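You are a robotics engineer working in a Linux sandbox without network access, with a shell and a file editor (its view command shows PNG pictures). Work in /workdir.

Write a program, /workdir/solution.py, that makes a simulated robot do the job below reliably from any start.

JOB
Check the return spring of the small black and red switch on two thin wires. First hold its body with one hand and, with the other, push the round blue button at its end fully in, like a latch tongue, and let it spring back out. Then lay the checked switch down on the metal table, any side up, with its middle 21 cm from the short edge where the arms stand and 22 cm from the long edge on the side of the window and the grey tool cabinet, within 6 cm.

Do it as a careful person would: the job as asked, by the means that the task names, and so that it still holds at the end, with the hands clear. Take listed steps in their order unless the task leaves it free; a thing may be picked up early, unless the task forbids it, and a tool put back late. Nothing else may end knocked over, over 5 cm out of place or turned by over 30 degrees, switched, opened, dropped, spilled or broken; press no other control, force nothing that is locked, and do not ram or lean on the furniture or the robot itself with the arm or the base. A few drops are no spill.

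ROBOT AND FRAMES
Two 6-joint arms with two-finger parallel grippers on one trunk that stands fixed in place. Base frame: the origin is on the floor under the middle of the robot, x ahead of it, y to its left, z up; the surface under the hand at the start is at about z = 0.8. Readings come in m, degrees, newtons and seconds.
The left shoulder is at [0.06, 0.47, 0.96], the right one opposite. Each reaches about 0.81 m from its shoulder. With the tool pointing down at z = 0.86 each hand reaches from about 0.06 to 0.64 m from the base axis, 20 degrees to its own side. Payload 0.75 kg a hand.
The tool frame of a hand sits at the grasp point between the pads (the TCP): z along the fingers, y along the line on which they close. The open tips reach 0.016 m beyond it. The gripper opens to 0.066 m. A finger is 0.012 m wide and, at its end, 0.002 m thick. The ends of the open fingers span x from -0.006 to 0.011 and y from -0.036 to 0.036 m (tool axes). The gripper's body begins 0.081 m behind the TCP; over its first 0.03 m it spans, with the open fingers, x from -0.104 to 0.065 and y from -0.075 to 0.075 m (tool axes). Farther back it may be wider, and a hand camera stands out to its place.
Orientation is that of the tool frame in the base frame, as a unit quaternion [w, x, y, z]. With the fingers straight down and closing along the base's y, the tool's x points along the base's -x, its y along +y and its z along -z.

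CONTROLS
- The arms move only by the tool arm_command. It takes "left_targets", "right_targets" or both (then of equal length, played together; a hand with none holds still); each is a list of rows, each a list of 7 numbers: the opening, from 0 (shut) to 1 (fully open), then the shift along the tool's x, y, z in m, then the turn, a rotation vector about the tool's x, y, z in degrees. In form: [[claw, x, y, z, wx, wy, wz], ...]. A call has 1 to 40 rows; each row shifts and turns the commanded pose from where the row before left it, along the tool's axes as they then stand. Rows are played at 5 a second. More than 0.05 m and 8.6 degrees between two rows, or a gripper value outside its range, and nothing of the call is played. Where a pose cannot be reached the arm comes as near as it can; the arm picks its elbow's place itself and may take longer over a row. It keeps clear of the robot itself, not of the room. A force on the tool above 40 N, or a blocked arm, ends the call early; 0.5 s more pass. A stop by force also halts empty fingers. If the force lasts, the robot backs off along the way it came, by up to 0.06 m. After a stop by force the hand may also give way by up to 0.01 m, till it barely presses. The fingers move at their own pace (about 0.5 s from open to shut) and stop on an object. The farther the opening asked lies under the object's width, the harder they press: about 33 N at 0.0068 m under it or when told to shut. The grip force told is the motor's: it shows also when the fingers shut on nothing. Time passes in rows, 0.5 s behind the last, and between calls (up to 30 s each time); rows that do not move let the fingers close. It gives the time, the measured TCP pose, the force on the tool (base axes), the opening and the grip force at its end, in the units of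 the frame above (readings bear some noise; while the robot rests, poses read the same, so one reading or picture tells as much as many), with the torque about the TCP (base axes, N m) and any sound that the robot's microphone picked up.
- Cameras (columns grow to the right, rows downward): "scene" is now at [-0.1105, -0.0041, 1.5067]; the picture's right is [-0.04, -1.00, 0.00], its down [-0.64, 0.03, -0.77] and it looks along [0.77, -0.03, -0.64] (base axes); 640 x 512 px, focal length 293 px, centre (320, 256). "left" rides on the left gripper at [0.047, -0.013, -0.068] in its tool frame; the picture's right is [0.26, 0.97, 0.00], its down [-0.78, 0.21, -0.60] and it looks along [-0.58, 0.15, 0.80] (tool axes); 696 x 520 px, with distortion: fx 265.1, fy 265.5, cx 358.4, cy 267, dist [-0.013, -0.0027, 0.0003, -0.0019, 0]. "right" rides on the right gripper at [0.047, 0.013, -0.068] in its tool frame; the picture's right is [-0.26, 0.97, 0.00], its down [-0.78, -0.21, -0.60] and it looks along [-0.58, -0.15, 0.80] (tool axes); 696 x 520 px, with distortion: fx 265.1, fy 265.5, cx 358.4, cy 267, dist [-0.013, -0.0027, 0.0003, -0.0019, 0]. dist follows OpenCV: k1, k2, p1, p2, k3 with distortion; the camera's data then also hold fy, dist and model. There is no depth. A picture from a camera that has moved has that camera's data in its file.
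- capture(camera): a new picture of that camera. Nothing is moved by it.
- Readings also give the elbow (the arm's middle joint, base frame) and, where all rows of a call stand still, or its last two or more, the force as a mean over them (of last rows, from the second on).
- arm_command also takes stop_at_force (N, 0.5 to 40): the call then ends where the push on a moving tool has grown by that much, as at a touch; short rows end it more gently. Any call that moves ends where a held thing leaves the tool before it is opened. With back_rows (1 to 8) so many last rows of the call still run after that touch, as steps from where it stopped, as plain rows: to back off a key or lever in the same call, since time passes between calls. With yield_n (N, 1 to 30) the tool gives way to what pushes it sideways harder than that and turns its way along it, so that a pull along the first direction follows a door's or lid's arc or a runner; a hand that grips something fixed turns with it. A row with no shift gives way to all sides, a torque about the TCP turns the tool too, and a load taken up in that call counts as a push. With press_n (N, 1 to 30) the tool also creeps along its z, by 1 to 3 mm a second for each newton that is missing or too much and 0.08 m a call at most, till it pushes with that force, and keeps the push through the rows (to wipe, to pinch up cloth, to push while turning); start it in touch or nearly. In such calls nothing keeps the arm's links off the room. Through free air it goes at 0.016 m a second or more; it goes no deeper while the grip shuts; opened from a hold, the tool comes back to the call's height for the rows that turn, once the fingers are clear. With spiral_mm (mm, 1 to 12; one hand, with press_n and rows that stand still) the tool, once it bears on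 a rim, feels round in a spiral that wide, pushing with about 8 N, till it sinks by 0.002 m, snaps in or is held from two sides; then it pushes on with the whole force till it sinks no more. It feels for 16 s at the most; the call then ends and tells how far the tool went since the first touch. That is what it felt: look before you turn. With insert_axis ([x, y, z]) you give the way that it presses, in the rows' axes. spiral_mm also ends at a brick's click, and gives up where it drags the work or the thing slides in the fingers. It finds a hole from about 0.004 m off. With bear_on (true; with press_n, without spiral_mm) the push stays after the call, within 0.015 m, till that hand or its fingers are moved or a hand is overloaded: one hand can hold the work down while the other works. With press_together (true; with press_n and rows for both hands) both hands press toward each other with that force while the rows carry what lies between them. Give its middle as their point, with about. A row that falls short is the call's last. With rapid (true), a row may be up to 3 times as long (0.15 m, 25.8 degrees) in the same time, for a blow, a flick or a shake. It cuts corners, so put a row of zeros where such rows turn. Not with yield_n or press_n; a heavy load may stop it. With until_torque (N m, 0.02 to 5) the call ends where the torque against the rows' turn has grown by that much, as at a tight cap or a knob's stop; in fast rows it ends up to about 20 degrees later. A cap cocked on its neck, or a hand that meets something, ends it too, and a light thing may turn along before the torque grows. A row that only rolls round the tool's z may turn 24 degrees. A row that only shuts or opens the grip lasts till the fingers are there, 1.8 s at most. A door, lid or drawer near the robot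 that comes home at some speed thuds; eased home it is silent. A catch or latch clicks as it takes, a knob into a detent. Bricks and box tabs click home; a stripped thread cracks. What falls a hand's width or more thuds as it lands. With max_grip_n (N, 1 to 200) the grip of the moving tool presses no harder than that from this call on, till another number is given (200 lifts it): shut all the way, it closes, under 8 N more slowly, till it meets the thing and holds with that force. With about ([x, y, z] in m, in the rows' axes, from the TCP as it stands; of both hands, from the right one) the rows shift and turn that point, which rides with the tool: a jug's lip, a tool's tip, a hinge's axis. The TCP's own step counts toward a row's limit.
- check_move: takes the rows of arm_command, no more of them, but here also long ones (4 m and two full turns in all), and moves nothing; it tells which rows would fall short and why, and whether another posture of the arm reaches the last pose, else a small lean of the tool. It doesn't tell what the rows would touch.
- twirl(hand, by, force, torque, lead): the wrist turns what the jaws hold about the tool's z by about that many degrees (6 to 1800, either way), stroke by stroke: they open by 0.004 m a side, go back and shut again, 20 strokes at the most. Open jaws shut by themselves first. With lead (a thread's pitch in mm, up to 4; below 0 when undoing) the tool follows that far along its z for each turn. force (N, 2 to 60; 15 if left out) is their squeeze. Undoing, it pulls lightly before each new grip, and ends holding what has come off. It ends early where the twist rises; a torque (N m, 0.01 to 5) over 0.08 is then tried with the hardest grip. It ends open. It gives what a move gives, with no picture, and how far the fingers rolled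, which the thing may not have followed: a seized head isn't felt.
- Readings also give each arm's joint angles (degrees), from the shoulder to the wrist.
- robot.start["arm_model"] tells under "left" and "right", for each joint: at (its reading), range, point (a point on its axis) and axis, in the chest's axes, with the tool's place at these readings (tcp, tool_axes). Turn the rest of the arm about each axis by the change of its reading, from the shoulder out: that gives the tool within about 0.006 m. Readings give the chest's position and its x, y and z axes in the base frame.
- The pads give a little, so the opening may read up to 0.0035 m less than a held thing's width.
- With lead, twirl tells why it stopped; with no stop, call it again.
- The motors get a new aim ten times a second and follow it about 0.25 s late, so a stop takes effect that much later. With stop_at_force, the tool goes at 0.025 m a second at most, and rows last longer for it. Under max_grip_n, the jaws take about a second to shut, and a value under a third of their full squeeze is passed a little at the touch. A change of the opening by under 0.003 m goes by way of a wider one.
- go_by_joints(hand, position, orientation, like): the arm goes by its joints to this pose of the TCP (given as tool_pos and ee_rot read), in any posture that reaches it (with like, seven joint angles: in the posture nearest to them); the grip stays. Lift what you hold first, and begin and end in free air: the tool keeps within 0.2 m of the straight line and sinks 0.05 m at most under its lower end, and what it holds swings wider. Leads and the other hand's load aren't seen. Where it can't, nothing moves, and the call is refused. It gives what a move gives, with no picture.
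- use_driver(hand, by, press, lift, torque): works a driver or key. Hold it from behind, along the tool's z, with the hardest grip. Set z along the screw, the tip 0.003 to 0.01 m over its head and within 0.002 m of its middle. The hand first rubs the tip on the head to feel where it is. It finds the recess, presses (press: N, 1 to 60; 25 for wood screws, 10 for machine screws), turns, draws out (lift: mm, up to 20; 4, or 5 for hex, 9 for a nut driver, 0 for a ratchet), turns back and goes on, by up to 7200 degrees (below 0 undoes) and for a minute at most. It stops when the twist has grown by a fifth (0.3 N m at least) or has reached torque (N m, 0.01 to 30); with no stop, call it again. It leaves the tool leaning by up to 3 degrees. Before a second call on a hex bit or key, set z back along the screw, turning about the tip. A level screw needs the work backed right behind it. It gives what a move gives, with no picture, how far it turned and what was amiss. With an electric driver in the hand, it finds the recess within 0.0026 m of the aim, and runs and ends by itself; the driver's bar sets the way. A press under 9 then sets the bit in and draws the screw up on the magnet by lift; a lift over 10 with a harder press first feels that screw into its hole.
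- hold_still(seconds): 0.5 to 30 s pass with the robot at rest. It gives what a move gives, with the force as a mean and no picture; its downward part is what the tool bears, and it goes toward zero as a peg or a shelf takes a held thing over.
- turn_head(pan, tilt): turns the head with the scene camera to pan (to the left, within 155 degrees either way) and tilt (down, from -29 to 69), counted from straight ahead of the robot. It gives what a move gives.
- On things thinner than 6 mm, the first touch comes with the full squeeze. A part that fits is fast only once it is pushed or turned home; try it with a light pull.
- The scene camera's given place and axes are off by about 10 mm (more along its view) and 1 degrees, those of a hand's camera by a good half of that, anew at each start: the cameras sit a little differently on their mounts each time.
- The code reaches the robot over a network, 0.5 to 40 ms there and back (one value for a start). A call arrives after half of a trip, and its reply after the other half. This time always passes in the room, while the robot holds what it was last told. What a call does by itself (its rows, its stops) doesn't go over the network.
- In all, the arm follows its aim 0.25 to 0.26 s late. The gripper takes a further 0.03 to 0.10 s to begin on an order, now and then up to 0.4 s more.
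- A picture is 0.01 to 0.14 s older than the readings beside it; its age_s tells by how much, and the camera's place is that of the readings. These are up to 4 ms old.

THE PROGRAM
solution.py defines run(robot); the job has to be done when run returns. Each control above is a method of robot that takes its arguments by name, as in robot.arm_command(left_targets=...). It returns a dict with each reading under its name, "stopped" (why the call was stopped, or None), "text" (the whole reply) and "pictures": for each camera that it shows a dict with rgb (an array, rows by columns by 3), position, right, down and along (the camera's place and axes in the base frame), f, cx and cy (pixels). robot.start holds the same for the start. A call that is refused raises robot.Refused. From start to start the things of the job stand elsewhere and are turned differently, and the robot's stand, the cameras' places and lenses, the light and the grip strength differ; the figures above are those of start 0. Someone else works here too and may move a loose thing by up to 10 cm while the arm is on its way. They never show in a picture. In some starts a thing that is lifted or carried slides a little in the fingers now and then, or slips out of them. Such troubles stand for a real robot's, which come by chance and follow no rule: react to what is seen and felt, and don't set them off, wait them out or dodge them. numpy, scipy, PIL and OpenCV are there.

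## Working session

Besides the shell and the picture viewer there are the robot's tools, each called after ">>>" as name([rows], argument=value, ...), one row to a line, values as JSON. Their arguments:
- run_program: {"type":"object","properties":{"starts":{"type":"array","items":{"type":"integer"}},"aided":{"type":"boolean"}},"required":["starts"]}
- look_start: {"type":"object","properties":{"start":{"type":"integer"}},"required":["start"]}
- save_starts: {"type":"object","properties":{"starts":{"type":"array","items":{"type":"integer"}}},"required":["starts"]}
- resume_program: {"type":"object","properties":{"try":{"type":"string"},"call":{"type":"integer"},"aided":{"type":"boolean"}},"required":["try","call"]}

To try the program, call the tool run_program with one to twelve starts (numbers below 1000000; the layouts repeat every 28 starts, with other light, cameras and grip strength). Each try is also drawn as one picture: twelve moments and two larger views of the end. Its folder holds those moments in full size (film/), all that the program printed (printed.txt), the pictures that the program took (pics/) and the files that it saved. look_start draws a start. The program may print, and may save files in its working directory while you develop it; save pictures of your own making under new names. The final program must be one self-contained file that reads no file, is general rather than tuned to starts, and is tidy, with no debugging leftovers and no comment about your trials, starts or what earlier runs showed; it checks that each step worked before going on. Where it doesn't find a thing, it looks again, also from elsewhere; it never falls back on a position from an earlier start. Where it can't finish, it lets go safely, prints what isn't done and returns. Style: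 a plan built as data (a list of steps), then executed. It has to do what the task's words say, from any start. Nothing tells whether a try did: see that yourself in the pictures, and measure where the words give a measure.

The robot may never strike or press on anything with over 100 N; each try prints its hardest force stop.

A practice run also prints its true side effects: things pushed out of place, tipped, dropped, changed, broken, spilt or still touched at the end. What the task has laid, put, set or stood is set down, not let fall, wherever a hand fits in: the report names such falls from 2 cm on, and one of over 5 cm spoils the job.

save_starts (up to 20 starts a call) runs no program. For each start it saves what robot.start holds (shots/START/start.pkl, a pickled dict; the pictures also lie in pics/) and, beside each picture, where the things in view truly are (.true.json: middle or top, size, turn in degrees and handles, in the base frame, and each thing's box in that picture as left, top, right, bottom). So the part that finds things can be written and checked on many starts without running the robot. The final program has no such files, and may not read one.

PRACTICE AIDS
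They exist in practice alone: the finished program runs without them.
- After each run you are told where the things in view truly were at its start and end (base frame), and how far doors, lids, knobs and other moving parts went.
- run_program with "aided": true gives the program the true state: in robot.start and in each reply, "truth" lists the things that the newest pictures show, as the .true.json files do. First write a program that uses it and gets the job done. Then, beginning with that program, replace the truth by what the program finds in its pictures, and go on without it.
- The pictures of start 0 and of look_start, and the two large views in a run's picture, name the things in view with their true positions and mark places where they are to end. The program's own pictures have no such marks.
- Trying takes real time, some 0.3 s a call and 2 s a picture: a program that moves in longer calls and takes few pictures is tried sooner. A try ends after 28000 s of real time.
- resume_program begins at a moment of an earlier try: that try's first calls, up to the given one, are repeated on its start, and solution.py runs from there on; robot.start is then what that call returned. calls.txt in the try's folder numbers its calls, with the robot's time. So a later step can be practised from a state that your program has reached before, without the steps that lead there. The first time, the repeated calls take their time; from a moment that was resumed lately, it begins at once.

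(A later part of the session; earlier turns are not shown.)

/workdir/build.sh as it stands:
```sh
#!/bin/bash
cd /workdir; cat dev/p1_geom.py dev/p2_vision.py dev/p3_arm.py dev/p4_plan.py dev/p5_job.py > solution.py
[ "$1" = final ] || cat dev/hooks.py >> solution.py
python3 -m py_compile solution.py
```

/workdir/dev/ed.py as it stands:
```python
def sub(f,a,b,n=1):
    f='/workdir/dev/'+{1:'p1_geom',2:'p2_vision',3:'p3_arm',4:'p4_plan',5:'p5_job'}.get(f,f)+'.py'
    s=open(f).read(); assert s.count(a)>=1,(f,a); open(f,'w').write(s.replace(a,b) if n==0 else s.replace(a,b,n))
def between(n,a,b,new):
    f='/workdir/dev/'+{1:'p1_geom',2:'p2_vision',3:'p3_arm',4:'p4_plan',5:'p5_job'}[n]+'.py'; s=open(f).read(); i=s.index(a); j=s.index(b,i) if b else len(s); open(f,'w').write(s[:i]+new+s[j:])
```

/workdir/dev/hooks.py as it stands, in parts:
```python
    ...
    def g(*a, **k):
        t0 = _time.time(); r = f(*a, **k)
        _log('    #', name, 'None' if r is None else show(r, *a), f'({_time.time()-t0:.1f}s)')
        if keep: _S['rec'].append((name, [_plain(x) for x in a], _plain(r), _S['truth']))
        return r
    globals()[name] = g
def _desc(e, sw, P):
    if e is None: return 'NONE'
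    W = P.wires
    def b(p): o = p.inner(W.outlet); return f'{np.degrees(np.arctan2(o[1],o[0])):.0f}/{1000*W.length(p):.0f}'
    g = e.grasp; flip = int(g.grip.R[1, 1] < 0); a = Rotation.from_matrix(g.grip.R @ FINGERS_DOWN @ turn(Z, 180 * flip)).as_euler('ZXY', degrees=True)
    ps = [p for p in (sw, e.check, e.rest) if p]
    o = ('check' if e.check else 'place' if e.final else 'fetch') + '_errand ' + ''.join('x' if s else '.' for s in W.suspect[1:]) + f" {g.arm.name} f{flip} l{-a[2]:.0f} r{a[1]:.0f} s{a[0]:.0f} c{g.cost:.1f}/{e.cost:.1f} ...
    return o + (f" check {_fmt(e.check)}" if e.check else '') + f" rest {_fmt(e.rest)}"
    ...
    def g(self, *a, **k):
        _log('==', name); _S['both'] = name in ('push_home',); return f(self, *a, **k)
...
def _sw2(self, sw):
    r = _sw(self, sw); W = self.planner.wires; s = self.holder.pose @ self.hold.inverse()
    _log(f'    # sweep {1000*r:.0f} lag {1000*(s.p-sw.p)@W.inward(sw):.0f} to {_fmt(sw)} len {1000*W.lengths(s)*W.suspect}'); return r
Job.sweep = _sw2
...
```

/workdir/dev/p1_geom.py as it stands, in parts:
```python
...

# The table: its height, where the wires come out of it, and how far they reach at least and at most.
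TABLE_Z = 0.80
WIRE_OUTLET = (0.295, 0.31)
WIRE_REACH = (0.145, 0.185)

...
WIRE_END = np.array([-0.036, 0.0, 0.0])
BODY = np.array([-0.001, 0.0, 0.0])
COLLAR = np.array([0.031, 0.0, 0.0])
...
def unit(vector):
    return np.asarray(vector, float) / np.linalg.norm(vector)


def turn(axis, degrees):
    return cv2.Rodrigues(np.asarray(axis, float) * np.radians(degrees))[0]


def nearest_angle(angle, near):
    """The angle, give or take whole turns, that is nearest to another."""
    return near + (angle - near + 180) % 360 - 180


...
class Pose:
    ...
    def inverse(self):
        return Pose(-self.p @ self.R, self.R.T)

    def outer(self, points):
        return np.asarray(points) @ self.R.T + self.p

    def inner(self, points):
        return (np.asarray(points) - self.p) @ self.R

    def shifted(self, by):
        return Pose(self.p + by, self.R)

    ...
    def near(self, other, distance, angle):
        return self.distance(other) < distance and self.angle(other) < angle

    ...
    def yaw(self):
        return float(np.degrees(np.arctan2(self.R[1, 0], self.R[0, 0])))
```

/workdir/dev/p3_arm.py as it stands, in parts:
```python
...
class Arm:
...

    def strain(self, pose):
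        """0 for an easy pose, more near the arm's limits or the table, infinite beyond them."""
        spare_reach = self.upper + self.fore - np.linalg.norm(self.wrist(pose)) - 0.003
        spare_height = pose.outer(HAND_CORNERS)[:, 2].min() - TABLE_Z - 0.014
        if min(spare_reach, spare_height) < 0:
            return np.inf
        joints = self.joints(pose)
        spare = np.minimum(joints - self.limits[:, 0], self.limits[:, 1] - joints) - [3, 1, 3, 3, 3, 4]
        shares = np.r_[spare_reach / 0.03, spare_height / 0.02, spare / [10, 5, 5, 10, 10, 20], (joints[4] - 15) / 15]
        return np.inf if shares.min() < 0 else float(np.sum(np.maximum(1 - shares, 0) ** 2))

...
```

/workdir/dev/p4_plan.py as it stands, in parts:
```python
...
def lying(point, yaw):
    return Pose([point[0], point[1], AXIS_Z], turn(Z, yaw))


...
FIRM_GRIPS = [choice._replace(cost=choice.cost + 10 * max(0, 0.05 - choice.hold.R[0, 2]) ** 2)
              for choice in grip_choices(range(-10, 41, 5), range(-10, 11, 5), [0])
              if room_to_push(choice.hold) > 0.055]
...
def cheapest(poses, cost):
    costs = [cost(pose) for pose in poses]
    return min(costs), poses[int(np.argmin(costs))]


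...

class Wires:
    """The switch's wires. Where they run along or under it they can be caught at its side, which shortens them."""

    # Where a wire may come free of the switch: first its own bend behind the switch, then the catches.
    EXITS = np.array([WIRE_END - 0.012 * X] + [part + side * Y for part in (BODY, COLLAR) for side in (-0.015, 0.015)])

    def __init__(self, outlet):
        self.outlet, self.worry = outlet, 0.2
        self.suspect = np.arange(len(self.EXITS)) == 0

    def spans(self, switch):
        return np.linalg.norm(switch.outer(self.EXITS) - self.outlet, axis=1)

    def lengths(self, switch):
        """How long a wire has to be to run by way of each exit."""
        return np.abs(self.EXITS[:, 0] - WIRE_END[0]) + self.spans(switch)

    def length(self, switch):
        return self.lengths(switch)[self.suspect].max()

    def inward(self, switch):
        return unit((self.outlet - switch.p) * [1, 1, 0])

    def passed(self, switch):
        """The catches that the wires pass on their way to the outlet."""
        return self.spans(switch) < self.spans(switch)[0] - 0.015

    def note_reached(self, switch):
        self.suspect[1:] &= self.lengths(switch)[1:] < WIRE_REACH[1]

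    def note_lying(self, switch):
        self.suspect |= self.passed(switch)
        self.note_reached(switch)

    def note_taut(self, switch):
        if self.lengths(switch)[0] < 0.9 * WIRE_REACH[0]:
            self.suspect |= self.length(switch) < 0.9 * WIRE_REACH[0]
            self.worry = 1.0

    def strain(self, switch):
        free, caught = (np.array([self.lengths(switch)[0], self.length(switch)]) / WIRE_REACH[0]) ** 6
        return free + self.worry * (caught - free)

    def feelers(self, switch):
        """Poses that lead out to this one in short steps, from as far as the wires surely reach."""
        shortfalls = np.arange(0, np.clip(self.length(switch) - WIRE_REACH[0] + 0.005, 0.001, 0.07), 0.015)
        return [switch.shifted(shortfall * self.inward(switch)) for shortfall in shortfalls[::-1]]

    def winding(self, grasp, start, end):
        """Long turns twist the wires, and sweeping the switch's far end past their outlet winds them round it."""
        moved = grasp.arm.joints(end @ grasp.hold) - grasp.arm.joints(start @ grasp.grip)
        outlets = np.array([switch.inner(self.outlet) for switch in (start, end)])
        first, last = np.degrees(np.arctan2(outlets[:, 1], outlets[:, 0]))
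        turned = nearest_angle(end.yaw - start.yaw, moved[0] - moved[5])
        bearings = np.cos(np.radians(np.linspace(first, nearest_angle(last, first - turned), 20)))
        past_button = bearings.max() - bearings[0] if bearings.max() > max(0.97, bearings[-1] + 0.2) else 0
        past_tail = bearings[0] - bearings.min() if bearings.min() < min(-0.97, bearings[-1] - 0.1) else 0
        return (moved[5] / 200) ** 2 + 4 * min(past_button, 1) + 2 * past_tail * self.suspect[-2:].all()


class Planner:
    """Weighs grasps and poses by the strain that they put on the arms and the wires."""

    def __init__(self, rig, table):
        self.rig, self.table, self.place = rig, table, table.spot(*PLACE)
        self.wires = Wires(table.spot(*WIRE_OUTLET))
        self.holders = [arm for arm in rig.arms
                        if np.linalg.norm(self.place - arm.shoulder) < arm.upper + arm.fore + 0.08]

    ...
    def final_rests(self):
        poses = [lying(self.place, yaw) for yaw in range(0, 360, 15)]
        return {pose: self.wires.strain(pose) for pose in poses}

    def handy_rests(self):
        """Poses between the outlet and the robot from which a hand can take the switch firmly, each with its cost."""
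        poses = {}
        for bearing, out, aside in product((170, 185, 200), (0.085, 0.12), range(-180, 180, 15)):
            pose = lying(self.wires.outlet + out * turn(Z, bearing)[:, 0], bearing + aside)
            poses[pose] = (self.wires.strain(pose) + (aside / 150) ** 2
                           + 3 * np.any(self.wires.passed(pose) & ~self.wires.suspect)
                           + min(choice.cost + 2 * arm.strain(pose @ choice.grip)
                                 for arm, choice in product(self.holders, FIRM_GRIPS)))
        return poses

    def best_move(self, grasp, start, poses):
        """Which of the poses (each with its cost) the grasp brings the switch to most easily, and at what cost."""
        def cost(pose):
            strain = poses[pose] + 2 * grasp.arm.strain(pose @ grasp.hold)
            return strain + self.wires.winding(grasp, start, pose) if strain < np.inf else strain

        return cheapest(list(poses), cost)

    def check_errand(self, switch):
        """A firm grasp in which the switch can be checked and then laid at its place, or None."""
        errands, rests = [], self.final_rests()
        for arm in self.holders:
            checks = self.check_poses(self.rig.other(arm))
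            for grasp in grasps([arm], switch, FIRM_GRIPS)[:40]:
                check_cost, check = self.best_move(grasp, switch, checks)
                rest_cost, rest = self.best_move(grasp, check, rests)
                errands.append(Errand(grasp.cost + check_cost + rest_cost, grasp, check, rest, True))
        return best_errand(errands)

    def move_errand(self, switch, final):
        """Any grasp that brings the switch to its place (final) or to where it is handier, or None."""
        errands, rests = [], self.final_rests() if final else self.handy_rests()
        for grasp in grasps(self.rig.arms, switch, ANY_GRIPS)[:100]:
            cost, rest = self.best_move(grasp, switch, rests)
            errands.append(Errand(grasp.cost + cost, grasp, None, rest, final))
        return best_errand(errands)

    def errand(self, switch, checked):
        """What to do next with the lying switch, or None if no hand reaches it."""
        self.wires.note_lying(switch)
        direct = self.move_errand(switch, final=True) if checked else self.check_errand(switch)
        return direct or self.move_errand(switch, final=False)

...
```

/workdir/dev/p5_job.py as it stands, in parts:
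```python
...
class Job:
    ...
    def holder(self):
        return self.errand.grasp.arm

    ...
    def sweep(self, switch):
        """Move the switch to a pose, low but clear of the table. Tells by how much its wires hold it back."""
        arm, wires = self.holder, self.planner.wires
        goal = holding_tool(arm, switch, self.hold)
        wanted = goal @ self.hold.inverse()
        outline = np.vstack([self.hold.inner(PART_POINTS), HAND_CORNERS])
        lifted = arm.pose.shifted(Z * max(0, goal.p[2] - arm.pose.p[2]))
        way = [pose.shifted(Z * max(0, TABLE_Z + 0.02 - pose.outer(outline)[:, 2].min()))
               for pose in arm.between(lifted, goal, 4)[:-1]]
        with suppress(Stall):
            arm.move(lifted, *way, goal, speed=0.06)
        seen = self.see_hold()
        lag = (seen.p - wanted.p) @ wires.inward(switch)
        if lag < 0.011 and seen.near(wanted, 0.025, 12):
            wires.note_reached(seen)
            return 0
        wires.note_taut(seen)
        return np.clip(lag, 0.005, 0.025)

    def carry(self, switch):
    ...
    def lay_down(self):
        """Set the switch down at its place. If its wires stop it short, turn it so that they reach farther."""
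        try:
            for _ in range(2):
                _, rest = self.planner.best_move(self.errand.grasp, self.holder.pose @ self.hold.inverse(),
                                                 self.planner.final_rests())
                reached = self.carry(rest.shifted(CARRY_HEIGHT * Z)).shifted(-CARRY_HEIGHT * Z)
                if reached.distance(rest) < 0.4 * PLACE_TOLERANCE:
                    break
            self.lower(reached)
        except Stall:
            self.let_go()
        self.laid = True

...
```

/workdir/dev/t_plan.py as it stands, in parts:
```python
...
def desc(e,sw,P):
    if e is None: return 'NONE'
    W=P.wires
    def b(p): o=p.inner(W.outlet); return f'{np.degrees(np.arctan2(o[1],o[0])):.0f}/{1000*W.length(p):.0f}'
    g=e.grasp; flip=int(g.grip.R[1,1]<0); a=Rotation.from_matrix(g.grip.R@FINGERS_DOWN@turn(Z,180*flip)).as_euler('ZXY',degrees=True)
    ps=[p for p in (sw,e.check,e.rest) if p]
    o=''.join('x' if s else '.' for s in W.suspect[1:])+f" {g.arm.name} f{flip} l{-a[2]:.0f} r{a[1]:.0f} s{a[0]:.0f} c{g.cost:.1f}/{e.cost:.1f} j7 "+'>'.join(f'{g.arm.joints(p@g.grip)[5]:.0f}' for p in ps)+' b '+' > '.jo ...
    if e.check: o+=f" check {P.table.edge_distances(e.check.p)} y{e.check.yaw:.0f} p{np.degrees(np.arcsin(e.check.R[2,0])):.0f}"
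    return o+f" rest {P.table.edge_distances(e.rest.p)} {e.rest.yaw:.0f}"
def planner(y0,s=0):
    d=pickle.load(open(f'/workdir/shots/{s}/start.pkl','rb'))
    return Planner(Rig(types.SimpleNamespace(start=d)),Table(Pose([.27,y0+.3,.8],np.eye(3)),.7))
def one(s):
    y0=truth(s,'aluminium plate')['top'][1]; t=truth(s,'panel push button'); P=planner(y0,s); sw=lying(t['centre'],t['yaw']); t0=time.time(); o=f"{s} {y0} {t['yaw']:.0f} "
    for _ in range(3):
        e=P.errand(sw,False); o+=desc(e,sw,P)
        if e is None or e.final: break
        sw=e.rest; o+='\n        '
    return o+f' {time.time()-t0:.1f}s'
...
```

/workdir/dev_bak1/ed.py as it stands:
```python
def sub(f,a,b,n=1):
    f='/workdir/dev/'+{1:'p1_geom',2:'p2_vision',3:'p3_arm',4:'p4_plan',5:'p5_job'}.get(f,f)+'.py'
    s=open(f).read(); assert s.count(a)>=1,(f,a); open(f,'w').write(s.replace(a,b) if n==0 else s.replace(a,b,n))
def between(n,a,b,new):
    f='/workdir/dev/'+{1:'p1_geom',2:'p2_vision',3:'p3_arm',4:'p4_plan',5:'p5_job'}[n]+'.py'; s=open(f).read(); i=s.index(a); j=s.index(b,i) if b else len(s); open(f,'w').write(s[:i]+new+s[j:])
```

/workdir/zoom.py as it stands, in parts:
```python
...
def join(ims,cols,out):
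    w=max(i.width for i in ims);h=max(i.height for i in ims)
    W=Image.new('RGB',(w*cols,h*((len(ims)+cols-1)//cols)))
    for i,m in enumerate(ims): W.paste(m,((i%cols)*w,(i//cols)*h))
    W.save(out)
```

```bash
cd /workdir && rm -rf dev_bak2 && mkdir dev_bak2 && cp dev/p*.py dev/hooks.py dev_bak2/ && cd dev && python3 - <<'E'
from ed import *
between(4,'class Wires:','class Planner:','''class Wires:
    """What is known of the switch's wires.

    Where they run along or under the switch they can be caught at its side, which leaves less of them free.
    So there are odds for each exit at which they may come free of it, and for each length that they may reach.
    """

    EXITS = np.array([WIRE_END - 0.012 * X] + [part + side * Y for part in (BODY, COLLAR) for side in (-0.015, 0.015)])
    REACHES = WIRE_LENGTH + np.arange(-0.04, 0.031, 0.005)

    def __init__(self, outlet):
        self.outlet, self.odds = outlet, 0
        self.last_bearing, self.exit_bearings = 0, None

    def inward(self, switch):
        return unit((self.outlet - switch.p) * [1, 1, 0])

    def bearing(self, switch, turned):
        """The outlet's direction from the switch's button end, with whole turns counted, after it has turned so far."""
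        return nearest_angle(direction(switch.inner(self.outlet)), self.last_bearing - turned)

    def spans(self, switch):
        return np.linalg.norm(switch.outer(self.EXITS) - self.outlet, axis=1)

    def shortfalls(self, switch):
        return (np.abs(self.EXITS[:, 0] - WIRE_END[0]) + self.spans(switch))[:, None] - self.REACHES

    def note(self, switch, turned=0, taut=False):
        """Learn from where the switch has got to, and from whether the wires hold it back there."""
        shortfalls = self.shortfalls(switch)
        misfits = shortfalls if taut else np.maximum(shortfalls, 0)
        odds = self.odds * (0.05 + np.exp(-(misfits / 0.012) ** 2))
        self.odds, self.last_bearing = odds / odds.sum(), self.bearing(switch, turned)

    def note_lying(self, switch):
        """The wires may be caught wherever they pass the switch, above all if they run right under its length."""
        bearing, spans = self.bearing(switch, 0), self.spans(switch)
        chances = np.r_[1, np.where(spans[1:] < spans[0] - 0.015, 0.15, 0.005)]
        chances[-2:] += 2 * np.exp(-(nearest_angle(bearing, 0) / 12) ** 2)
        odds = np.outer(chances, stats.norm.pdf(self.REACHES, WIRE_LENGTH, 0.015))
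        self.odds = self.odds + 0.03 * odds / odds.sum()
        if self.exit_bearings is None:
            self.exit_bearings = nearest_angle(direction(self.EXITS.T), bearing)
        self.note(switch)

    def strain(self, switch):
        return 2 * np.sum(self.odds * (1 + self.shortfalls(switch) / self.REACHES) ** 6)

    def winding(self, switch, turned):
        """Turning the wires' exit away from the outlet, and on past that, winds them round the switch."""
        return self.odds.sum(1) @ np.minimum(((self.bearing(switch, turned) - self.exit_bearings) / 165) ** 4, 4)

    def feelers(self, switch):
        """Poses that lead out to this one in short steps, from as far as the wires surely reach."""
        worst = self.shortfalls(switch)[self.odds > 0.005].max()
        shortfalls = np.arange(0, np.clip(worst, 0.001, 0.07), 0.015)
        return [switch.shifted(shortfall * self.inward(switch)) for shortfall in shortfalls[::-1]]


''')
sub(4,'''            poses[pose] = (self.wires.strain(pose) + (aside / 150) ** 2
                           + 3 * np.any(self.wires.passed(pose) & ~self.wires.suspect)
                           + min(choice.cost + 2 * arm.strain(pose @ choice.grip)
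                                 for arm, choice in product(self.holders, FIRM_GRIPS)))
''','''            poses[pose] = self.wires.strain(pose) + min(choice.cost + 2 * arm.strain(pose @ choice.grip)
                                                        for arm, choice in product(self.holders, FIRM_GRIPS))
''')
sub(4,'''        for bearing, out, aside in product((170, 185, 200), (0.085, 0.12), range(-180, 180, 15)):
            pose = lying(self.wires.outlet + out * turn(Z, bearing)[:, 0], bearing + aside)
''','''        for bearing, out, yaw in product((170, 185, 200), (0.085, 0.12), range(5, 360, 15)):
            pose = lying(self.wires.outlet + out * turn(Z, bearing)[:, 0], yaw)
''')
between(4,'    def best_move(','    def check_errand','''    def best_move(self, grasp, tool, poses):
        """Which of the poses (each with its cost) the grasp, begun at a tool pose, serves best, and at what cost."""
        arm, start = grasp.arm, grasp.arm.spin(tool)

        def cost(pose):
            strain = poses[pose] + 2 * arm.strain(pose @ grasp.hold)
            if strain == np.inf:
                return strain
            turned = arm.spin(pose @ grasp.hold) - start
            return strain + (turned / 250) ** 2 + self.wires.winding(pose, turned)

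        return cheapest(list(poses), cost)

''')
sub(4,'self.best_move(grasp, switch, checks)','self.best_move(grasp, switch @ grasp.grip, checks)')
sub(4,'self.best_move(grasp, check, rests)','self.best_move(grasp, switch @ grasp.grip, rests)')
sub(4,'self.best_move(grasp, switch, rests)','self.best_move(grasp, switch @ grasp.grip, rests)')
sub(3,'''    def strain(self, pose):''','''    def spin(self, pose):
        """How far the hand is turned about the vertical at a pose, with whole turns counted."""
        joints = self.joints(pose)
        return joints[0] - joints[5]

    def strain(self, pose):''')
sub(1,'''# The table: its height, where the wires come out of it, and how far they reach at least and at most.''','''# The table: its height, where the wires come out of it, and about how far they reach.''')
sub(1,'WIRE_REACH = (0.145, 0.185)','WIRE_LENGTH = 0.165')
sub(1,'''def nearest_angle(''','''def direction(vector):
    return np.degrees(np.arctan2(vector[1], vector[0]))


def nearest_angle(''')
sub(1,'return float(np.degrees(np.arctan2(self.R[1, 0], self.R[0, 0])))','return float(direction(self.R[:, 0]))')
sub(5,'''        if lag < 0.011 and seen.near(wanted, 0.025, 12):
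            wires.note_reached(seen)
            return 0
        wires.note_taut(seen)
        return np.clip(lag, 0.005, 0.025)
''','''        taut = lag > 0.011 or not seen.near(wanted, 0.025, 12)
        wires.note(seen, arm.spin(arm.pose) - arm.spin(lifted), taut)
        return taut * np.clip(lag, 0.005, 0.025)
''')
sub(5,'''                _, rest = self.planner.best_move(self.errand.grasp, self.holder.pose @ self.hold.inverse(),
                                                 self.planner.final_rests())
''','''                _, rest = self.planner.best_move(self.errand.grasp, self.holder.pose, self.planner.final_rests())
''')
D='''    W = P.wires; g = e.grasp
    def b(p): return f'{W.bearing(p, g.arm.spin(p @ g.hold) - g.arm.spin(sw @ g.grip)):.0f}/{W.strain(p):.1f}'
'''
between_h=open('hooks.py').read()
i=between_h.index('    W = P.wires\n'); j=between_h.index('    g = e.grasp; flip')
h=between_h[:i]+D+between_h[j:]
h=h.replace("''.join('x' if s else '.' for s in W.suspect[1:])","_odds(W)").replace("def _desc(","def _odds(W): return ''.join(str(min(9, int(10 * o + .5))) for o in W.odds.sum(1)) + f'L{1000 * W.odds.sum(0) @ W.REACHES:.0f}'\ndef _desc(")
h=h.replace("len {1000*W.lengths(s)*W.suspect}","len {np.round(1000*(W.shortfalls(s)[:,0]+W.REACHES[0]))} b{W.last_bearing:.0f} {_odds(W)}")
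open('hooks.py','w').write(h)
t=open('t_plan.py').read()
i=t.index('    W=P.wires'); j=t.index('    g=e.grasp; flip')
t=t[:i]+D+t[j:]
t=t.replace("''.join('x' if s else '.' for s in W.suspect[1:])","''.join(str(min(9, int(10 * o + .5))) for o in W.odds.sum(1))")
t=t.replace("        sw=e.rest;","        g=e.grasp; P.wires.note(e.rest,g.arm.spin(e.rest@g.hold)-g.arm.spin(sw@g.grip)); sw=e.rest;")
open('t_plan.py','w').write(t)
E
grep -n WIRE_REACH p*.py; python3 t_plan.py
```

```text
0 0.1 180 81000 right f0 l-36 r0 s-0 c0.4/0.7 j7 -117>-148 b -85/1.9 > -210/0.1 rest [0.21 0.32] -145
        91000 left f1 l5 r5 s-0 c0.1/0.9 j7 -73>-96>13 b -210/0.1 > -218/0.1 > -182/0.3 check [0.22 0.35] y-110 p22 rest [0.21 0.22] 135 4.9s
1 -0.1 24 90000 right f0 l40 r5 s-0 c1.8/2.5 j7 33>-100>-84 b -120/0.7 > -158/0.1 > -152/0.1 check [0.22 0.23] y110 p22 rest [0.21 0.22] 105 0.3s
2 0.05 45 90000 left f1 l10 r-5 s-0 c0.2/1.1 j7 99>-89>30 b -142/0.3 > -235/0.1 > -152/0.1 check [0.22 0.35] y-90 p42 rest [0.21 0.22] 105 1.2s
3 0.15 94 10044 left f0 l-36 r-5 s-0 c0.6/1.2 j7 -112>-64 b -3/1.5 > -30/0.5 rest [0.22 0.34] 50
        10044 left f0 l10 r0 s-0 c0.0/5.9 j7 -96>103>0 b -30/0.5 > 127/0.9 > -17/2.1 check [0.25 0.31] y-110 p32 rest [0.21 0.22] -30 7.0s
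4 0.1 -174 81000 right f0 l-36 r0 s-0 c0.4/0.7 j7 -126>-148 b -85/2.0 > -210/0.1 rest [0.21 0.32] -145
        81000 left f1 l5 r5 s-0 c0.1/0.8 j7 -73>-96>13 b -210/0.1 > -218/0.1 > -182/0.3 check [0.22 0.35] y-110 p22 rest [0.21 0.22] 135 4.8s
5 0.0 -13 90000 right f1 l36 r0 s-0 c0.4/1.8 j7 -111>-87 b 127/0.4 > 45/0.7 rest [0.22 0.34] -25
        90000 left f0 l25 r-5 s0 c0.5/2.6 j7 -32>70>98 b 45/0.7 > 124/0.1 > 88/1.2 check [0.22 0.35] y-90 p22 rest [0.21 0.22] -135 4.3s
6 -0.1 72 61111 right f0 l30 r0 s-0 c0.5/7.2 j7 -67>-93>4 b 50/0.9 > 189/1.3 > 268/2.3 check [0.25 0.23] y110 p22 rest [0.21 0.22] 45 1.1s
7 -0.1 51 80100 right f0 l40 r0 s-0 c1.2/2.6 j7 -60>-107>-89 b 81/2.0 > 205/0.1 > 208/0.6 check [0.25 0.27] y110 p22 rest [0.21 0.22] 105 0.9s
8 -0.1 91 61111 right f1 l30 r-10 s-0 c0.9/6.2 j7 95>66>136 b 51/0.8 > 205/0.5 > 238/2.5 check [0.25 0.27] y110 p22 rest [0.21 0.22] 75 0.5s
9 0.1 -112 90000 left f1 l5 r0 s-0 c0.0/0.3 j7 -112>-98>-18 b 119/1.4 > 142/0.0 > 148/0.1 check [0.22 0.35] y-110 p22 rest [0.21 0.22] 165 1.3s
10 0.05 -98 90000 left f1 l30 r10 s-0 c1.7/3.2 j7 -112>-66>75 b 159/0.0 > 118/0.1 > 253/0.7 check [0.22 0.31] y-110 p22 rest [0.21 0.22] 60 0.3s
11 0.1 -159 90000 left f1 l-0 r5 s-0 c0.1/0.5 j7 -64>-110>-0 b 176/0.0 > 125/0.1 > 163/0.1 check [0.22 0.35] y-90 p32 rest [0.21 0.22] 150 0.8s
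12 0.1 84 71011 left f1 l-5 r-5 s-0 c0.3/4.4 j7 54>-90>106 b -71/0.3 > -231/0.3 > -92/2.2 check [0.25 0.31] y-110 p42 rest [0.21 0.22] 45 0.4s
13 0.05 -79 90000 right f0 l-28 r5 s-10 c0.6/0.9 j7 106>152 b 176/0.1 > 105/0.1 rest [0.21 0.32] -100
        90000 left f1 l10 r5 s-0 c0.1/0.6 j7 -122>-101>-32 b 105/0.1 > 125/0.1 > 133/0.2 check [0.22 0.35] y-90 p32 rest [0.21 0.22] 180 4.2s
14 0.1 -31 72010 left f0 l10 r0 s-0 c0.0/4.8 j7 7>76>-103 b -66/2.3 > 100/0.3 > -107/0.8 check [0.22 0.31] y-90 p22 rest [0.21 0.22] 60 1.2s
15 0.0 27 90000 left f1 l40 r-15 s-20 c3.5/4.8 j7 115>-105 b -167/0.1 > -255/0.1 rest [0.21 0.32] -100
        90000 left f1 l25 r5 s-0 c0.3/2.2 j7 -114>-101>-71 b -255/0.1 > -236/0.1 > -272/1.2 check [0.22 0.35] y-90 p22 rest [0.21 0.22] -135 3.0s
16 0.0 -104 90000 right f0 l-28 r0 s-0 c0.2/0.7 j7 116>112 b -148/0.5 > -270/0.2 rest [0.21 0.32] -85
        90000 left f1 l20 r5 s-0 c0.2/2.0 j7 -136>-111>-73 b -270/0.2 > -236/0.1 > -272/1.2 check [0.22 0.35] y-90 p22 rest [0.21 0.22] -135 2.9s
17 0.15 -67 90000 left f0 l48 r15 s10 c4.5/4.6 j7 30>131 b -178/0.7 > -225/0.0 rest [0.22 0.34] -115
        90000 left f1 l5 r0 s-0 c0.0/0.3 j7 -101>-94>0 b -225/0.0 > -235/0.1 > -197/0.1 check [0.22 0.35] y-90 p32 rest [0.21 0.22] 150 2.1s
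```

```bash
cd /workdir/dev && python3 - <<'E'
from ed import *
sub(4,'''        return self.odds.sum(1) @ np.minimum(((self.bearing(switch, turned) - self.exit_bearings) / 165) ** 4, 4)
''','''        half_turns = (self.bearing(switch, turned) - self.exit_bearings) / 180
        return self.odds.sum(1) @ np.minimum(1.3 * half_turns ** 2 + half_turns ** 8, 5)
''')
E
python3 t_plan.py; cd ..; ./build.sh
```

```text
0 0.1 180 81000 right f0 l-36 r0 s-0 c0.4/0.8 j7 -117>-148 b -85/1.9 > -210/0.1 rest [0.21 0.32] -145
        91000 left f1 l5 r5 s-0 c0.1/1.0 j7 -73>-96>27 b -210/0.1 > -218/0.1 > -167/0.3 check [0.22 0.35] y-110 p22 rest [0.21 0.22] 120 4.6s
1 -0.1 24 90000 right f0 l40 r5 s-0 c1.8/2.6 j7 33>-100>-84 b -120/0.7 > -158/0.1 > -152/0.1 check [0.22 0.23] y110 p22 rest [0.21 0.22] 105 0.3s
2 0.05 45 90000 left f1 l10 r-5 s-0 c0.2/1.3 j7 99>-89>30 b -142/0.3 > -235/0.1 > -152/0.1 check [0.22 0.35] y-90 p42 rest [0.21 0.22] 105 1.1s
3 0.15 94 10044 left f0 l-36 r-5 s-0 c0.6/1.3 j7 -112>-64 b -3/1.5 > -30/0.5 rest [0.22 0.34] 50
        10044 left f0 l10 r0 s-0 c0.0/6.6 j7 -96>103>0 b -30/0.5 > 127/0.9 > -17/2.1 check [0.25 0.31] y-110 p32 rest [0.21 0.22] -30 6.3s
4 0.1 -174 81000 right f0 l-36 r0 s-0 c0.4/0.8 j7 -126>-148 b -85/2.0 > -210/0.1 rest [0.21 0.32] -145
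        81000 left f1 l5 r5 s-0 c0.1/1.0 j7 -73>-96>27 b -210/0.1 > -218/0.1 > -167/0.3 check [0.22 0.35] y-110 p22 rest [0.21 0.22] 120 4.3s
5 0.0 -13 90000 right f1 l36 r0 s-0 c0.4/2.0 j7 -111>94 b 127/0.4 > 240/0.3 rest [0.18 0.29] 110
        90000 left f1 l-10 r0 s-0 c0.5/1.4 j7 22>-119>2 b 240/0.3 > 107/0.1 > 178/0.1 check [0.22 0.31] y-90 p42 rest [0.21 0.22] 135 3.5s
6 -0.1 72 61111 right f0 l30 r0 s-0 c0.5/8.1 j7 -67>-93>4 b 50/0.9 > 189/1.3 > 268/2.3 check [0.25 0.23] y110 p22 rest [0.21 0.22] 45 1.0s
7 -0.1 51 80100 right f0 l40 r0 s-0 c1.2/2.8 j7 -60>-107>-89 b 81/2.0 > 205/0.1 > 208/0.6 check [0.25 0.27] y110 p22 rest [0.21 0.22] 105 1.0s
8 -0.1 91 61111 right f1 l30 r-10 s-0 c0.9/7.0 j7 95>66>94 b 51/0.8 > 205/0.5 > 208/2.7 check [0.25 0.27] y110 p22 rest [0.21 0.22] 105 0.5s
9 0.1 -112 90000 left f1 l5 r0 s-0 c0.0/0.4 j7 -112>-98>-4 b 119/1.4 > 142/0.0 > 163/0.1 check [0.22 0.35] y-110 p22 rest [0.21 0.22] 150 1.3s
10 0.05 -98 90000 left f1 l30 r10 s-0 c1.7/3.4 j7 -112>-72>75 b 159/0.0 > 142/0.0 > 253/0.7 check [0.22 0.35] y-110 p22 rest [0.21 0.22] 60 0.2s
11 0.1 -159 90000 left f1 l-0 r5 s-0 c0.1/0.6 j7 -64>-101>-0 b 176/0.0 > 142/0.0 > 163/0.1 check [0.22 0.35] y-110 p22 rest [0.21 0.22] 150 0.7s
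12 0.1 84 71011 left f1 l-5 r-5 s-0 c0.3/5.1 j7 54>-90>90 b -71/0.3 > -231/0.3 > -107/2.2 check [0.25 0.31] y-110 p42 rest [0.21 0.22] 60 0.5s
13 0.05 -79 90000 right f0 l-28 r5 s-10 c0.6/1.0 j7 106>149 b 176/0.1 > 120/0.1 rest [0.22 0.34] -100
        90000 left f1 l10 r10 s-0 c0.5/1.2 j7 -124>-100>-29 b 120/0.0 > 125/0.1 > 133/0.2 check [0.22 0.35] y-90 p32 rest [0.21 0.22] 180 3.2s
14 0.1 -31 72010 left f0 l10 r0 s-0 c0.0/6.0 j7 7>82>-117 b -66/2.3 > 72/0.5 > -122/0.8 check [0.22 0.27] y-90 p22 rest [0.21 0.22] 75 1.2s
15 0.0 27 90000 left f1 l40 r-15 s-20 c3.5/5.0 j7 115>-105 b -167/0.1 > -255/0.1 rest [0.21 0.32] -100
        90000 left f1 l25 r5 s-0 c0.3/2.5 j7 -114>-101>-71 b -255/0.1 > -236/0.1 > -272/1.2 check [0.22 0.35] y-90 p22 rest [0.21 0.22] -135 2.6s
16 0.0 -104 90000 right f0 l-28 r0 s-0 c0.2/0.9 j7 116>109 b -148/0.5 > -255/0.1 rest [0.22 0.34] -85
        90000 left f1 l25 r5 s-0 c0.4/2.6 j7 -134>-101>-71 b -255/0.1 > -236/0.1 > -272/1.2 check [0.22 0.35] y-90 p22 rest [0.21 0.22] -135 2.5s
17 0.15 -67 90000 left f0 l48 r15 s10 c4.5/4.6 j7 30>132 b -178/0.7 > -210/0.0 rest [0.22 0.34] -130
        90000 left f1 l5 r0 s-0 c0.0/0.4 j7 -86>-74>0 b -210/0.0 > -219/0.0 > -197/0.1 check [0.22 0.35] y-110 p42 rest [0.21 0.22] 150 1.9s
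```

>>> run_program(starts=[3,31,59,12,40,14,6,8], aided=true)

```text
start 3: the program ran to its end; ended at 316 s after 254 calls; force stops 1, the hardest at 40 N; side effects: none; picture: runs/013_start3/film.png
truly, at the start (base frame, m): panel push button middle [0.567, 0.024, 0.817], turned 94.0 degrees; aluminium plate top [0.4, 0.15, 0.8], turned 90.0 degrees; felt pen cap middle [0.371, 0.273, 0.806], turned 37.0 degrees; slim felt pen middle [0.336, 0.318, 0.806], turned 37.0 degrees; screwdriver middle [0.327, -0.197, 0.808], turned -54.0 degrees; paper slip middle [0.373, 0.123, 0.8], its own corners [[0.407, 0.08, 0.8], [0.4, 0.17, 0.8], [0.34, 0.165, 0.8], [0.347, 0.076, 0.8]], 100% lying open; ruler middle [0.5, -0.13, 0.801], turned -180.0 degrees; pendant cable middle [0.518, 0.081, 0.729]
truly, at the end (base frame, m): panel push button middle [0.494, 0.221, 0.818], turned -15.0 degrees; blue button middle [0.528, 0.21, 0.818], slid to -0.0 (shut 0.0, open 0.004); aluminium plate top [0.4, 0.15, 0.8], turned 90.0 degrees; slim felt pen middle [0.336, 0.318, 0.806], turned 37.0 degrees; felt pen cap middle [0.371, 0.273, 0.806], turned 37.0 degrees; screwdriver middle [0.327, -0.197, 0.808], turned -54.0 degrees; button wire middle [0.517, 0.206, 0.81]
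truly, parts that move: blue button slides from 0 (shut) to 4 (open) mm: -0 at the start, -0 to 4 on the way, -0 at the end; emergency stop button slides from 0 (shut) to 5 (open) mm: 0 at the start, 0 to 0 on the way, 0 at the end; pendant minus key slides from 0 (shut) to 2 (open) mm: -0 at the start, -0 to -0 on the way, -0 at the end
Could not hold the switch's body: the fingers could not be set round the switch.
Could not push the blue button in and let it spring back: the fingertips could not be set before the button.
Done: the button went fully in and sprang back, and the switch lies at its place.

start 31: the program ran to its end; ended at 218 s after 154 calls; force stops 0; side effects: none; picture: runs/013_start31/film.png
truly, at the start (base frame, m): panel push button middle [0.567, 0.024, 0.817], turned 94.0 degrees; blue button middle [0.566, 0.057, 0.816], slid to 0.0029 (shut 0.0, open 0.004); aluminium plate top [0.4, 0.15, 0.8], turned 90.0 degrees; screwdriver middle [0.327, -0.197, 0.808], turned -54.0 degrees; felt pen cap middle [0.371, 0.273, 0.806], turned 37.0 degrees; slim felt pen middle [0.336, 0.318, 0.806], turned 37.0 degrees; ruler middle [0.5, -0.13, 0.801], turned 180.0 degrees; paper slip middle [0.373, 0.122, 0.8], its own corners [[0.407, 0.08, 0.8], [0.4, 0.169, 0.8], [0.34, 0.165, 0.8], [0.347, 0.075, 0.8]], 100% lying open; pendant cable middle [0.518, 0.081, 0.729]; folded cardboard strip middle [0.759, -0.141, 0.852], turned 93.0 degrees
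truly, at the end (base frame, m): panel push button middle [0.488, 0.229, 0.817], turned -23.0 degrees; aluminium plate top [0.4, 0.15, 0.8], turned 90.0 degrees; slim felt pen middle [0.336, 0.318, 0.806], turned 37.0 degrees; felt pen cap middle [0.371, 0.273, 0.806], turned 37.0 degrees; screwdriver middle [0.327, -0.197, 0.808], turned -54.0 degrees; button wire middle [0.516, 0.199, 0.826]; button wire middle [0.51, 0.181, 0.81]
truly, parts that move: blue button slides from 0 (shut) to 4 (open) mm: 2.9 at the start, -0 to 4 on the way, -0 at the end; emergency stop button slides from 0 (shut) to 5 (open) mm: 0 at the start, 0 to 0 on the way, 0 at the end; pendant minus key slides from 0 (shut) to 2 (open) mm: -0 at the start, -0 to -0 on the way, -0 at the end
Could not hold the switch's body: the fingers could not be set round the switch.
Could not push the blue button in and let it spring back: the switch sits askew in the fingers.
Could not push the blue button in and let it spring back: the switch sits askew in the fingers.
Done: the button went fully in and sprang back, and the switch lies at its place.

start 59: the program ran to its end; ended at 113 s after 82 calls; force stops 0; side effects: none; picture: runs/013_start59/film.png
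truly, at the start (base frame, m): panel push button middle [0.567, 0.024, 0.817], turned 94.0 degrees; aluminium plate top [0.4, 0.15, 0.8], turned 90.0 degrees; felt pen cap middle [0.371, 0.273, 0.806], turned 37.0 degrees; slim felt pen middle [0.336, 0.318, 0.806], turned 37.0 degrees; paper slip middle [0.373, 0.122, 0.8], its own corners [[0.407, 0.08, 0.8], [0.4, 0.169, 0.8], [0.34, 0.165, 0.8], [0.347, 0.075, 0.8]], 100% lying open; button wire middle [0.573, 0.073, 0.814]; button wire middle [0.581, 0.063, 0.807]; pendant cable middle [0.518, 0.081, 0.729]
truly, at the end (base frame, m): panel push button middle [0.493, 0.219, 0.818], turned -48.0 degrees; aluminium plate top [0.4, 0.15, 0.8], turned 90.0 degrees; slim felt pen middle [0.336, 0.318, 0.806], turned 37.0 degrees; felt pen cap middle [0.371, 0.273, 0.806], turned 37.0 degrees; screwdriver middle [0.327, -0.197, 0.808], turned -54.0 degrees; button wire middle [0.513, 0.183, 0.807]
truly, parts that move: blue button slides from 0 (shut) to 4 (open) mm: -0 at the start, -0 to 4 on the way, -0 at the end
Done: the button went fully in and sprang back, and the switch lies at its place.

start 12: the program ran to its end; ended at 115 s after 91 calls; force stops 5, the hardest at 40 N; side effects: none; picture: runs/013_start12/film.png
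truly, at the start (base frame, m): panel push button middle [0.497, 0.074, 0.817], turned 84.0 degrees; blue button middle [0.502, 0.11, 0.816], slid to -0.0 (shut 0.0, open 0.004); aluminium plate top [0.4, 0.1, 0.8], turned 90.0 degrees; felt pen cap middle [0.371, 0.223, 0.806], turned 37.0 degrees; slim felt pen middle [0.336, 0.268, 0.806], turned 37.0 degrees; paper slip middle [0.373, 0.072, 0.8], its own corners [[0.407, 0.03, 0.8], [0.4, 0.119, 0.8], [0.34, 0.115, 0.8], [0.347, 0.025, 0.8]], 100% lying open; screwdriver middle [0.327, -0.247, 0.808], turned -54.0 degrees; button wire middle [0.503, 0.079, 0.815]; button wire middle [0.559, 0.05, 0.804]; ruler middle [0.5, -0.18, 0.801], turned 180.0 degrees; pendant cable middle [0.521, 0.028, 0.729]
truly, at the end (base frame, m): panel push button middle [0.487, 0.149, 0.817], turned -18.0 degrees; aluminium plate top [0.4, 0.1, 0.8], turned 90.0 degrees; slim felt pen middle [0.336, 0.268, 0.806], turned 37.0 degrees; screwdriver middle [0.327, -0.247, 0.808], turned -54.0 degrees; felt pen cap middle [0.371, 0.223, 0.806], turned 37.0 degrees; ruler middle [0.5, -0.18, 0.801], turned 180.0 degrees
truly, parts that move: blue button slides from 0 (shut) to 4 (open) mm: -0 at the start, -0 to 4 on the way, -0 at the end
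Could not see it lie there with the hands clear: the switch lies 5 cm from its place.
Done: the button went fully in and sprang back, and the switch lies at its place.

start 40: the program ran to its end; ended at 128 s after 102 calls; force stops 5, the hardest at 40 N; side effects: none; picture: runs/013_start40/film.png
truly, at the start (base frame, m): panel push button middle [0.497, 0.075, 0.817], turned 84.0 degrees; blue button middle [0.502, 0.11, 0.816], slid to -0.0 (shut 0.0, open 0.004); aluminium plate top [0.4, 0.1, 0.8], turned 90.0 degrees; screwdriver middle [0.327, -0.247, 0.808], turned -54.0 degrees; paper slip middle [0.373, 0.073, 0.8], its own corners [[0.407, 0.03, 0.8], [0.4, 0.12, 0.8], [0.34, 0.115, 0.8], [0.347, 0.026, 0.8]], 100% lying open; slim felt pen middle [0.336, 0.268, 0.806], turned 37.0 degrees; felt pen cap middle [0.371, 0.223, 0.806], turned 37.0 degrees; button wire middle [0.503, 0.079, 0.815]; ruler middle [0.5, -0.18, 0.801], turned -180.0 degrees; button wire middle [0.559, 0.05, 0.804]; pendant cable middle [0.521, 0.029, 0.729]
truly, at the end (base frame, m): panel push button middle [0.502, 0.158, 0.818], turned -17.0 degrees; aluminium plate top [0.4, 0.1, 0.8], turned 90.0 degrees; slim felt pen middle [0.336, 0.268, 0.806], turned 37.0 degrees; screwdriver middle [0.327, -0.247, 0.808], turned -54.0 degrees; felt pen cap middle [0.371, 0.223, 0.806], turned 37.0 degrees; ruler middle [0.5, -0.18, 0.801], turned -180.0 degrees
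truly, parts that move: blue button slides from 0 (shut) to 4 (open) mm: -0 at the start, -0 to 4 on the way, -0 at the end
Could not see it lie there with the hands clear: the switch lies 7 cm from its place.
Done: the button went fully in and sprang back, and the switch lies at its place.

start 14: the program ran to its end; ended at 89 s after 64 calls; force stops 0; side effects: none; picture: runs/013_start14/film.png
truly, at the start (base frame, m): panel push button middle [0.581, 0.229, 0.817], turned -31.0 degrees; aluminium plate top [0.4, 0.1, 0.8], turned 90.0 degrees; screwdriver middle [0.327, -0.247, 0.808], turned -54.0 degrees; ruler middle [0.5, -0.18, 0.801], turned -180.0 degrees; paper slip middle [0.373, 0.073, 0.8], its own corners [[0.407, 0.03, 0.8], [0.4, 0.12, 0.8], [0.34, 0.115, 0.8], [0.347, 0.026, 0.8]], 100% lying open; pendant cable middle [0.521, 0.029, 0.729]; felt pen cap middle [0.371, 0.223, 0.806], turned 37.0 degrees
truly, at the end (base frame, m): panel push button middle [0.489, 0.178, 0.817], turned 79.0 degrees; aluminium plate top [0.4, 0.1, 0.8], turned 90.0 degrees; slim felt pen middle [0.336, 0.268, 0.806], turned 37.0 degrees; screwdriver middle [0.327, -0.247, 0.808], turned -54.0 degrees; felt pen cap middle [0.371, 0.223, 0.806], turned 37.0 degrees; ruler middle [0.5, -0.18, 0.801], turned -180.0 degrees
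truly, parts that move: emergency stop button slides from 0 (shut) to 5 (open) mm: 0 at the start, 0 to 0 on the way, 0 at the end; pendant minus key slides from 0 (shut) to 2 (open) mm: -0 at the start, -0 to -0 on the way, -0 at the end; blue button slides from 0 (shut) to 4 (open) mm: -0 at the start, -0 to 4 on the way, -0 at the end
Done: the button went fully in and sprang back, and the switch lies at its place.

start 6: the program ran to its end; ended at 92 s after 74 calls; force stops 0; side effects: none; picture: runs/013_start6/film.png
truly, at the start (base frame, m): panel push button middle [0.614, -0.189, 0.819], turned 72.0 degrees; aluminium plate top [0.4, -0.1, 0.8], turned 90.0 degrees; slim felt pen middle [0.336, 0.068, 0.806], turned 37.0 degrees; felt pen cap middle [0.371, 0.023, 0.806], turned 37.0 degrees; paper slip middle [0.374, -0.127, 0.8], its own corners [[0.407, -0.17, 0.8], [0.4, -0.08, 0.8], [0.34, -0.085, 0.8], [0.347, -0.174, 0.8]], 100% lying open; screwdriver middle [0.327, -0.447, 0.808], turned -54.0 degrees; ruler middle [0.5, -0.38, 0.801], turned -180.0 degrees; button wire middle [0.578, -0.159, 0.813]; button wire middle [0.611, -0.157, 0.807]; pendant cable middle [0.521, -0.171, 0.729]
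truly, at the end (base frame, m): panel push button middle [0.482, -0.032, 0.818], turned 53.0 degrees; blue button middle [0.505, -0.004, 0.815], slid to -0.0 (shut 0.0, open 0.004); aluminium plate top [0.4, -0.1, 0.8], turned 90.0 degrees; screwdriver middle [0.327, -0.447, 0.808], turned -54.0 degrees; ruler middle [0.5, -0.38, 0.801], turned -180.0 degrees; paper slip middle [0.374, -0.127, 0.8], its own corners [[0.407, -0.17, 0.8], [0.4, -0.08, 0.8], [0.34, -0.085, 0.8], [0.347, -0.174, 0.8]], 100% lying open
truly, parts that move: blue button slides from 0 (shut) to 4 (open) mm: -0 at the start, -0 to 4 on the way, -0 at the end
Done: the button went fully in and sprang back, and the switch lies at its place.

start 8: the program ran to its end; ended at 101 s after 83 calls; force stops 0; side effects: none; picture: runs/013_start8/film.png
truly, at the start (base frame, m): panel push button middle [0.636, -0.165, 0.818], turned 91.0 degrees; aluminium plate top [0.4, -0.1, 0.8], turned 90.0 degrees; felt pen cap middle [0.371, 0.023, 0.806], turned 37.0 degrees; slim felt pen middle [0.336, 0.068, 0.806], turned 37.0 degrees; paper slip middle [0.373, -0.128, 0.8], its own corners [[0.407, -0.17, 0.8], [0.4, -0.081, 0.8], [0.34, -0.085, 0.8], [0.347, -0.175, 0.8]], 100% lying open; ruler middle [0.5, -0.38, 0.801], turned 180.0 degrees; screwdriver middle [0.327, -0.447, 0.808], turned -54.0 degrees; button wire middle [0.586, -0.164, 0.811]; button wire middle [0.6, -0.156, 0.807]; pendant cable middle [0.521, -0.171, 0.729]; folded cardboard strip middle [0.759, -0.391, 0.852], turned 93.0 degrees
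truly, at the end (base frame, m): panel push button middle [0.505, -0.049, 0.82], turned 59.0 degrees; blue button middle [0.524, -0.019, 0.814], slid to -0.0 (shut 0.0, open 0.004); aluminium plate top [0.4, -0.1, 0.8], turned 90.0 degrees; screwdriver middle [0.327, -0.447, 0.808], turned -54.0 degrees; ruler middle [0.5, -0.38, 0.801], turned 180.0 degrees; paper slip middle [0.373, -0.128, 0.8], its own corners [[0.407, -0.17, 0.8], [0.4, -0.081, 0.8], [0.34, -0.085, 0.8], [0.347, -0.175, 0.8]], 100% lying open
truly, parts that move: blue button slides from 0 (shut) to 4 (open) mm: -0 at the start, -0 to 4 on the way, -0 at the end; emergency stop button slides from 0 (shut) to 5 (open) mm: 0 at the start, 0 to 0 on the way, 0 at the end
Done: the button went fully in and sprang back, and the switch lies at its place.
```

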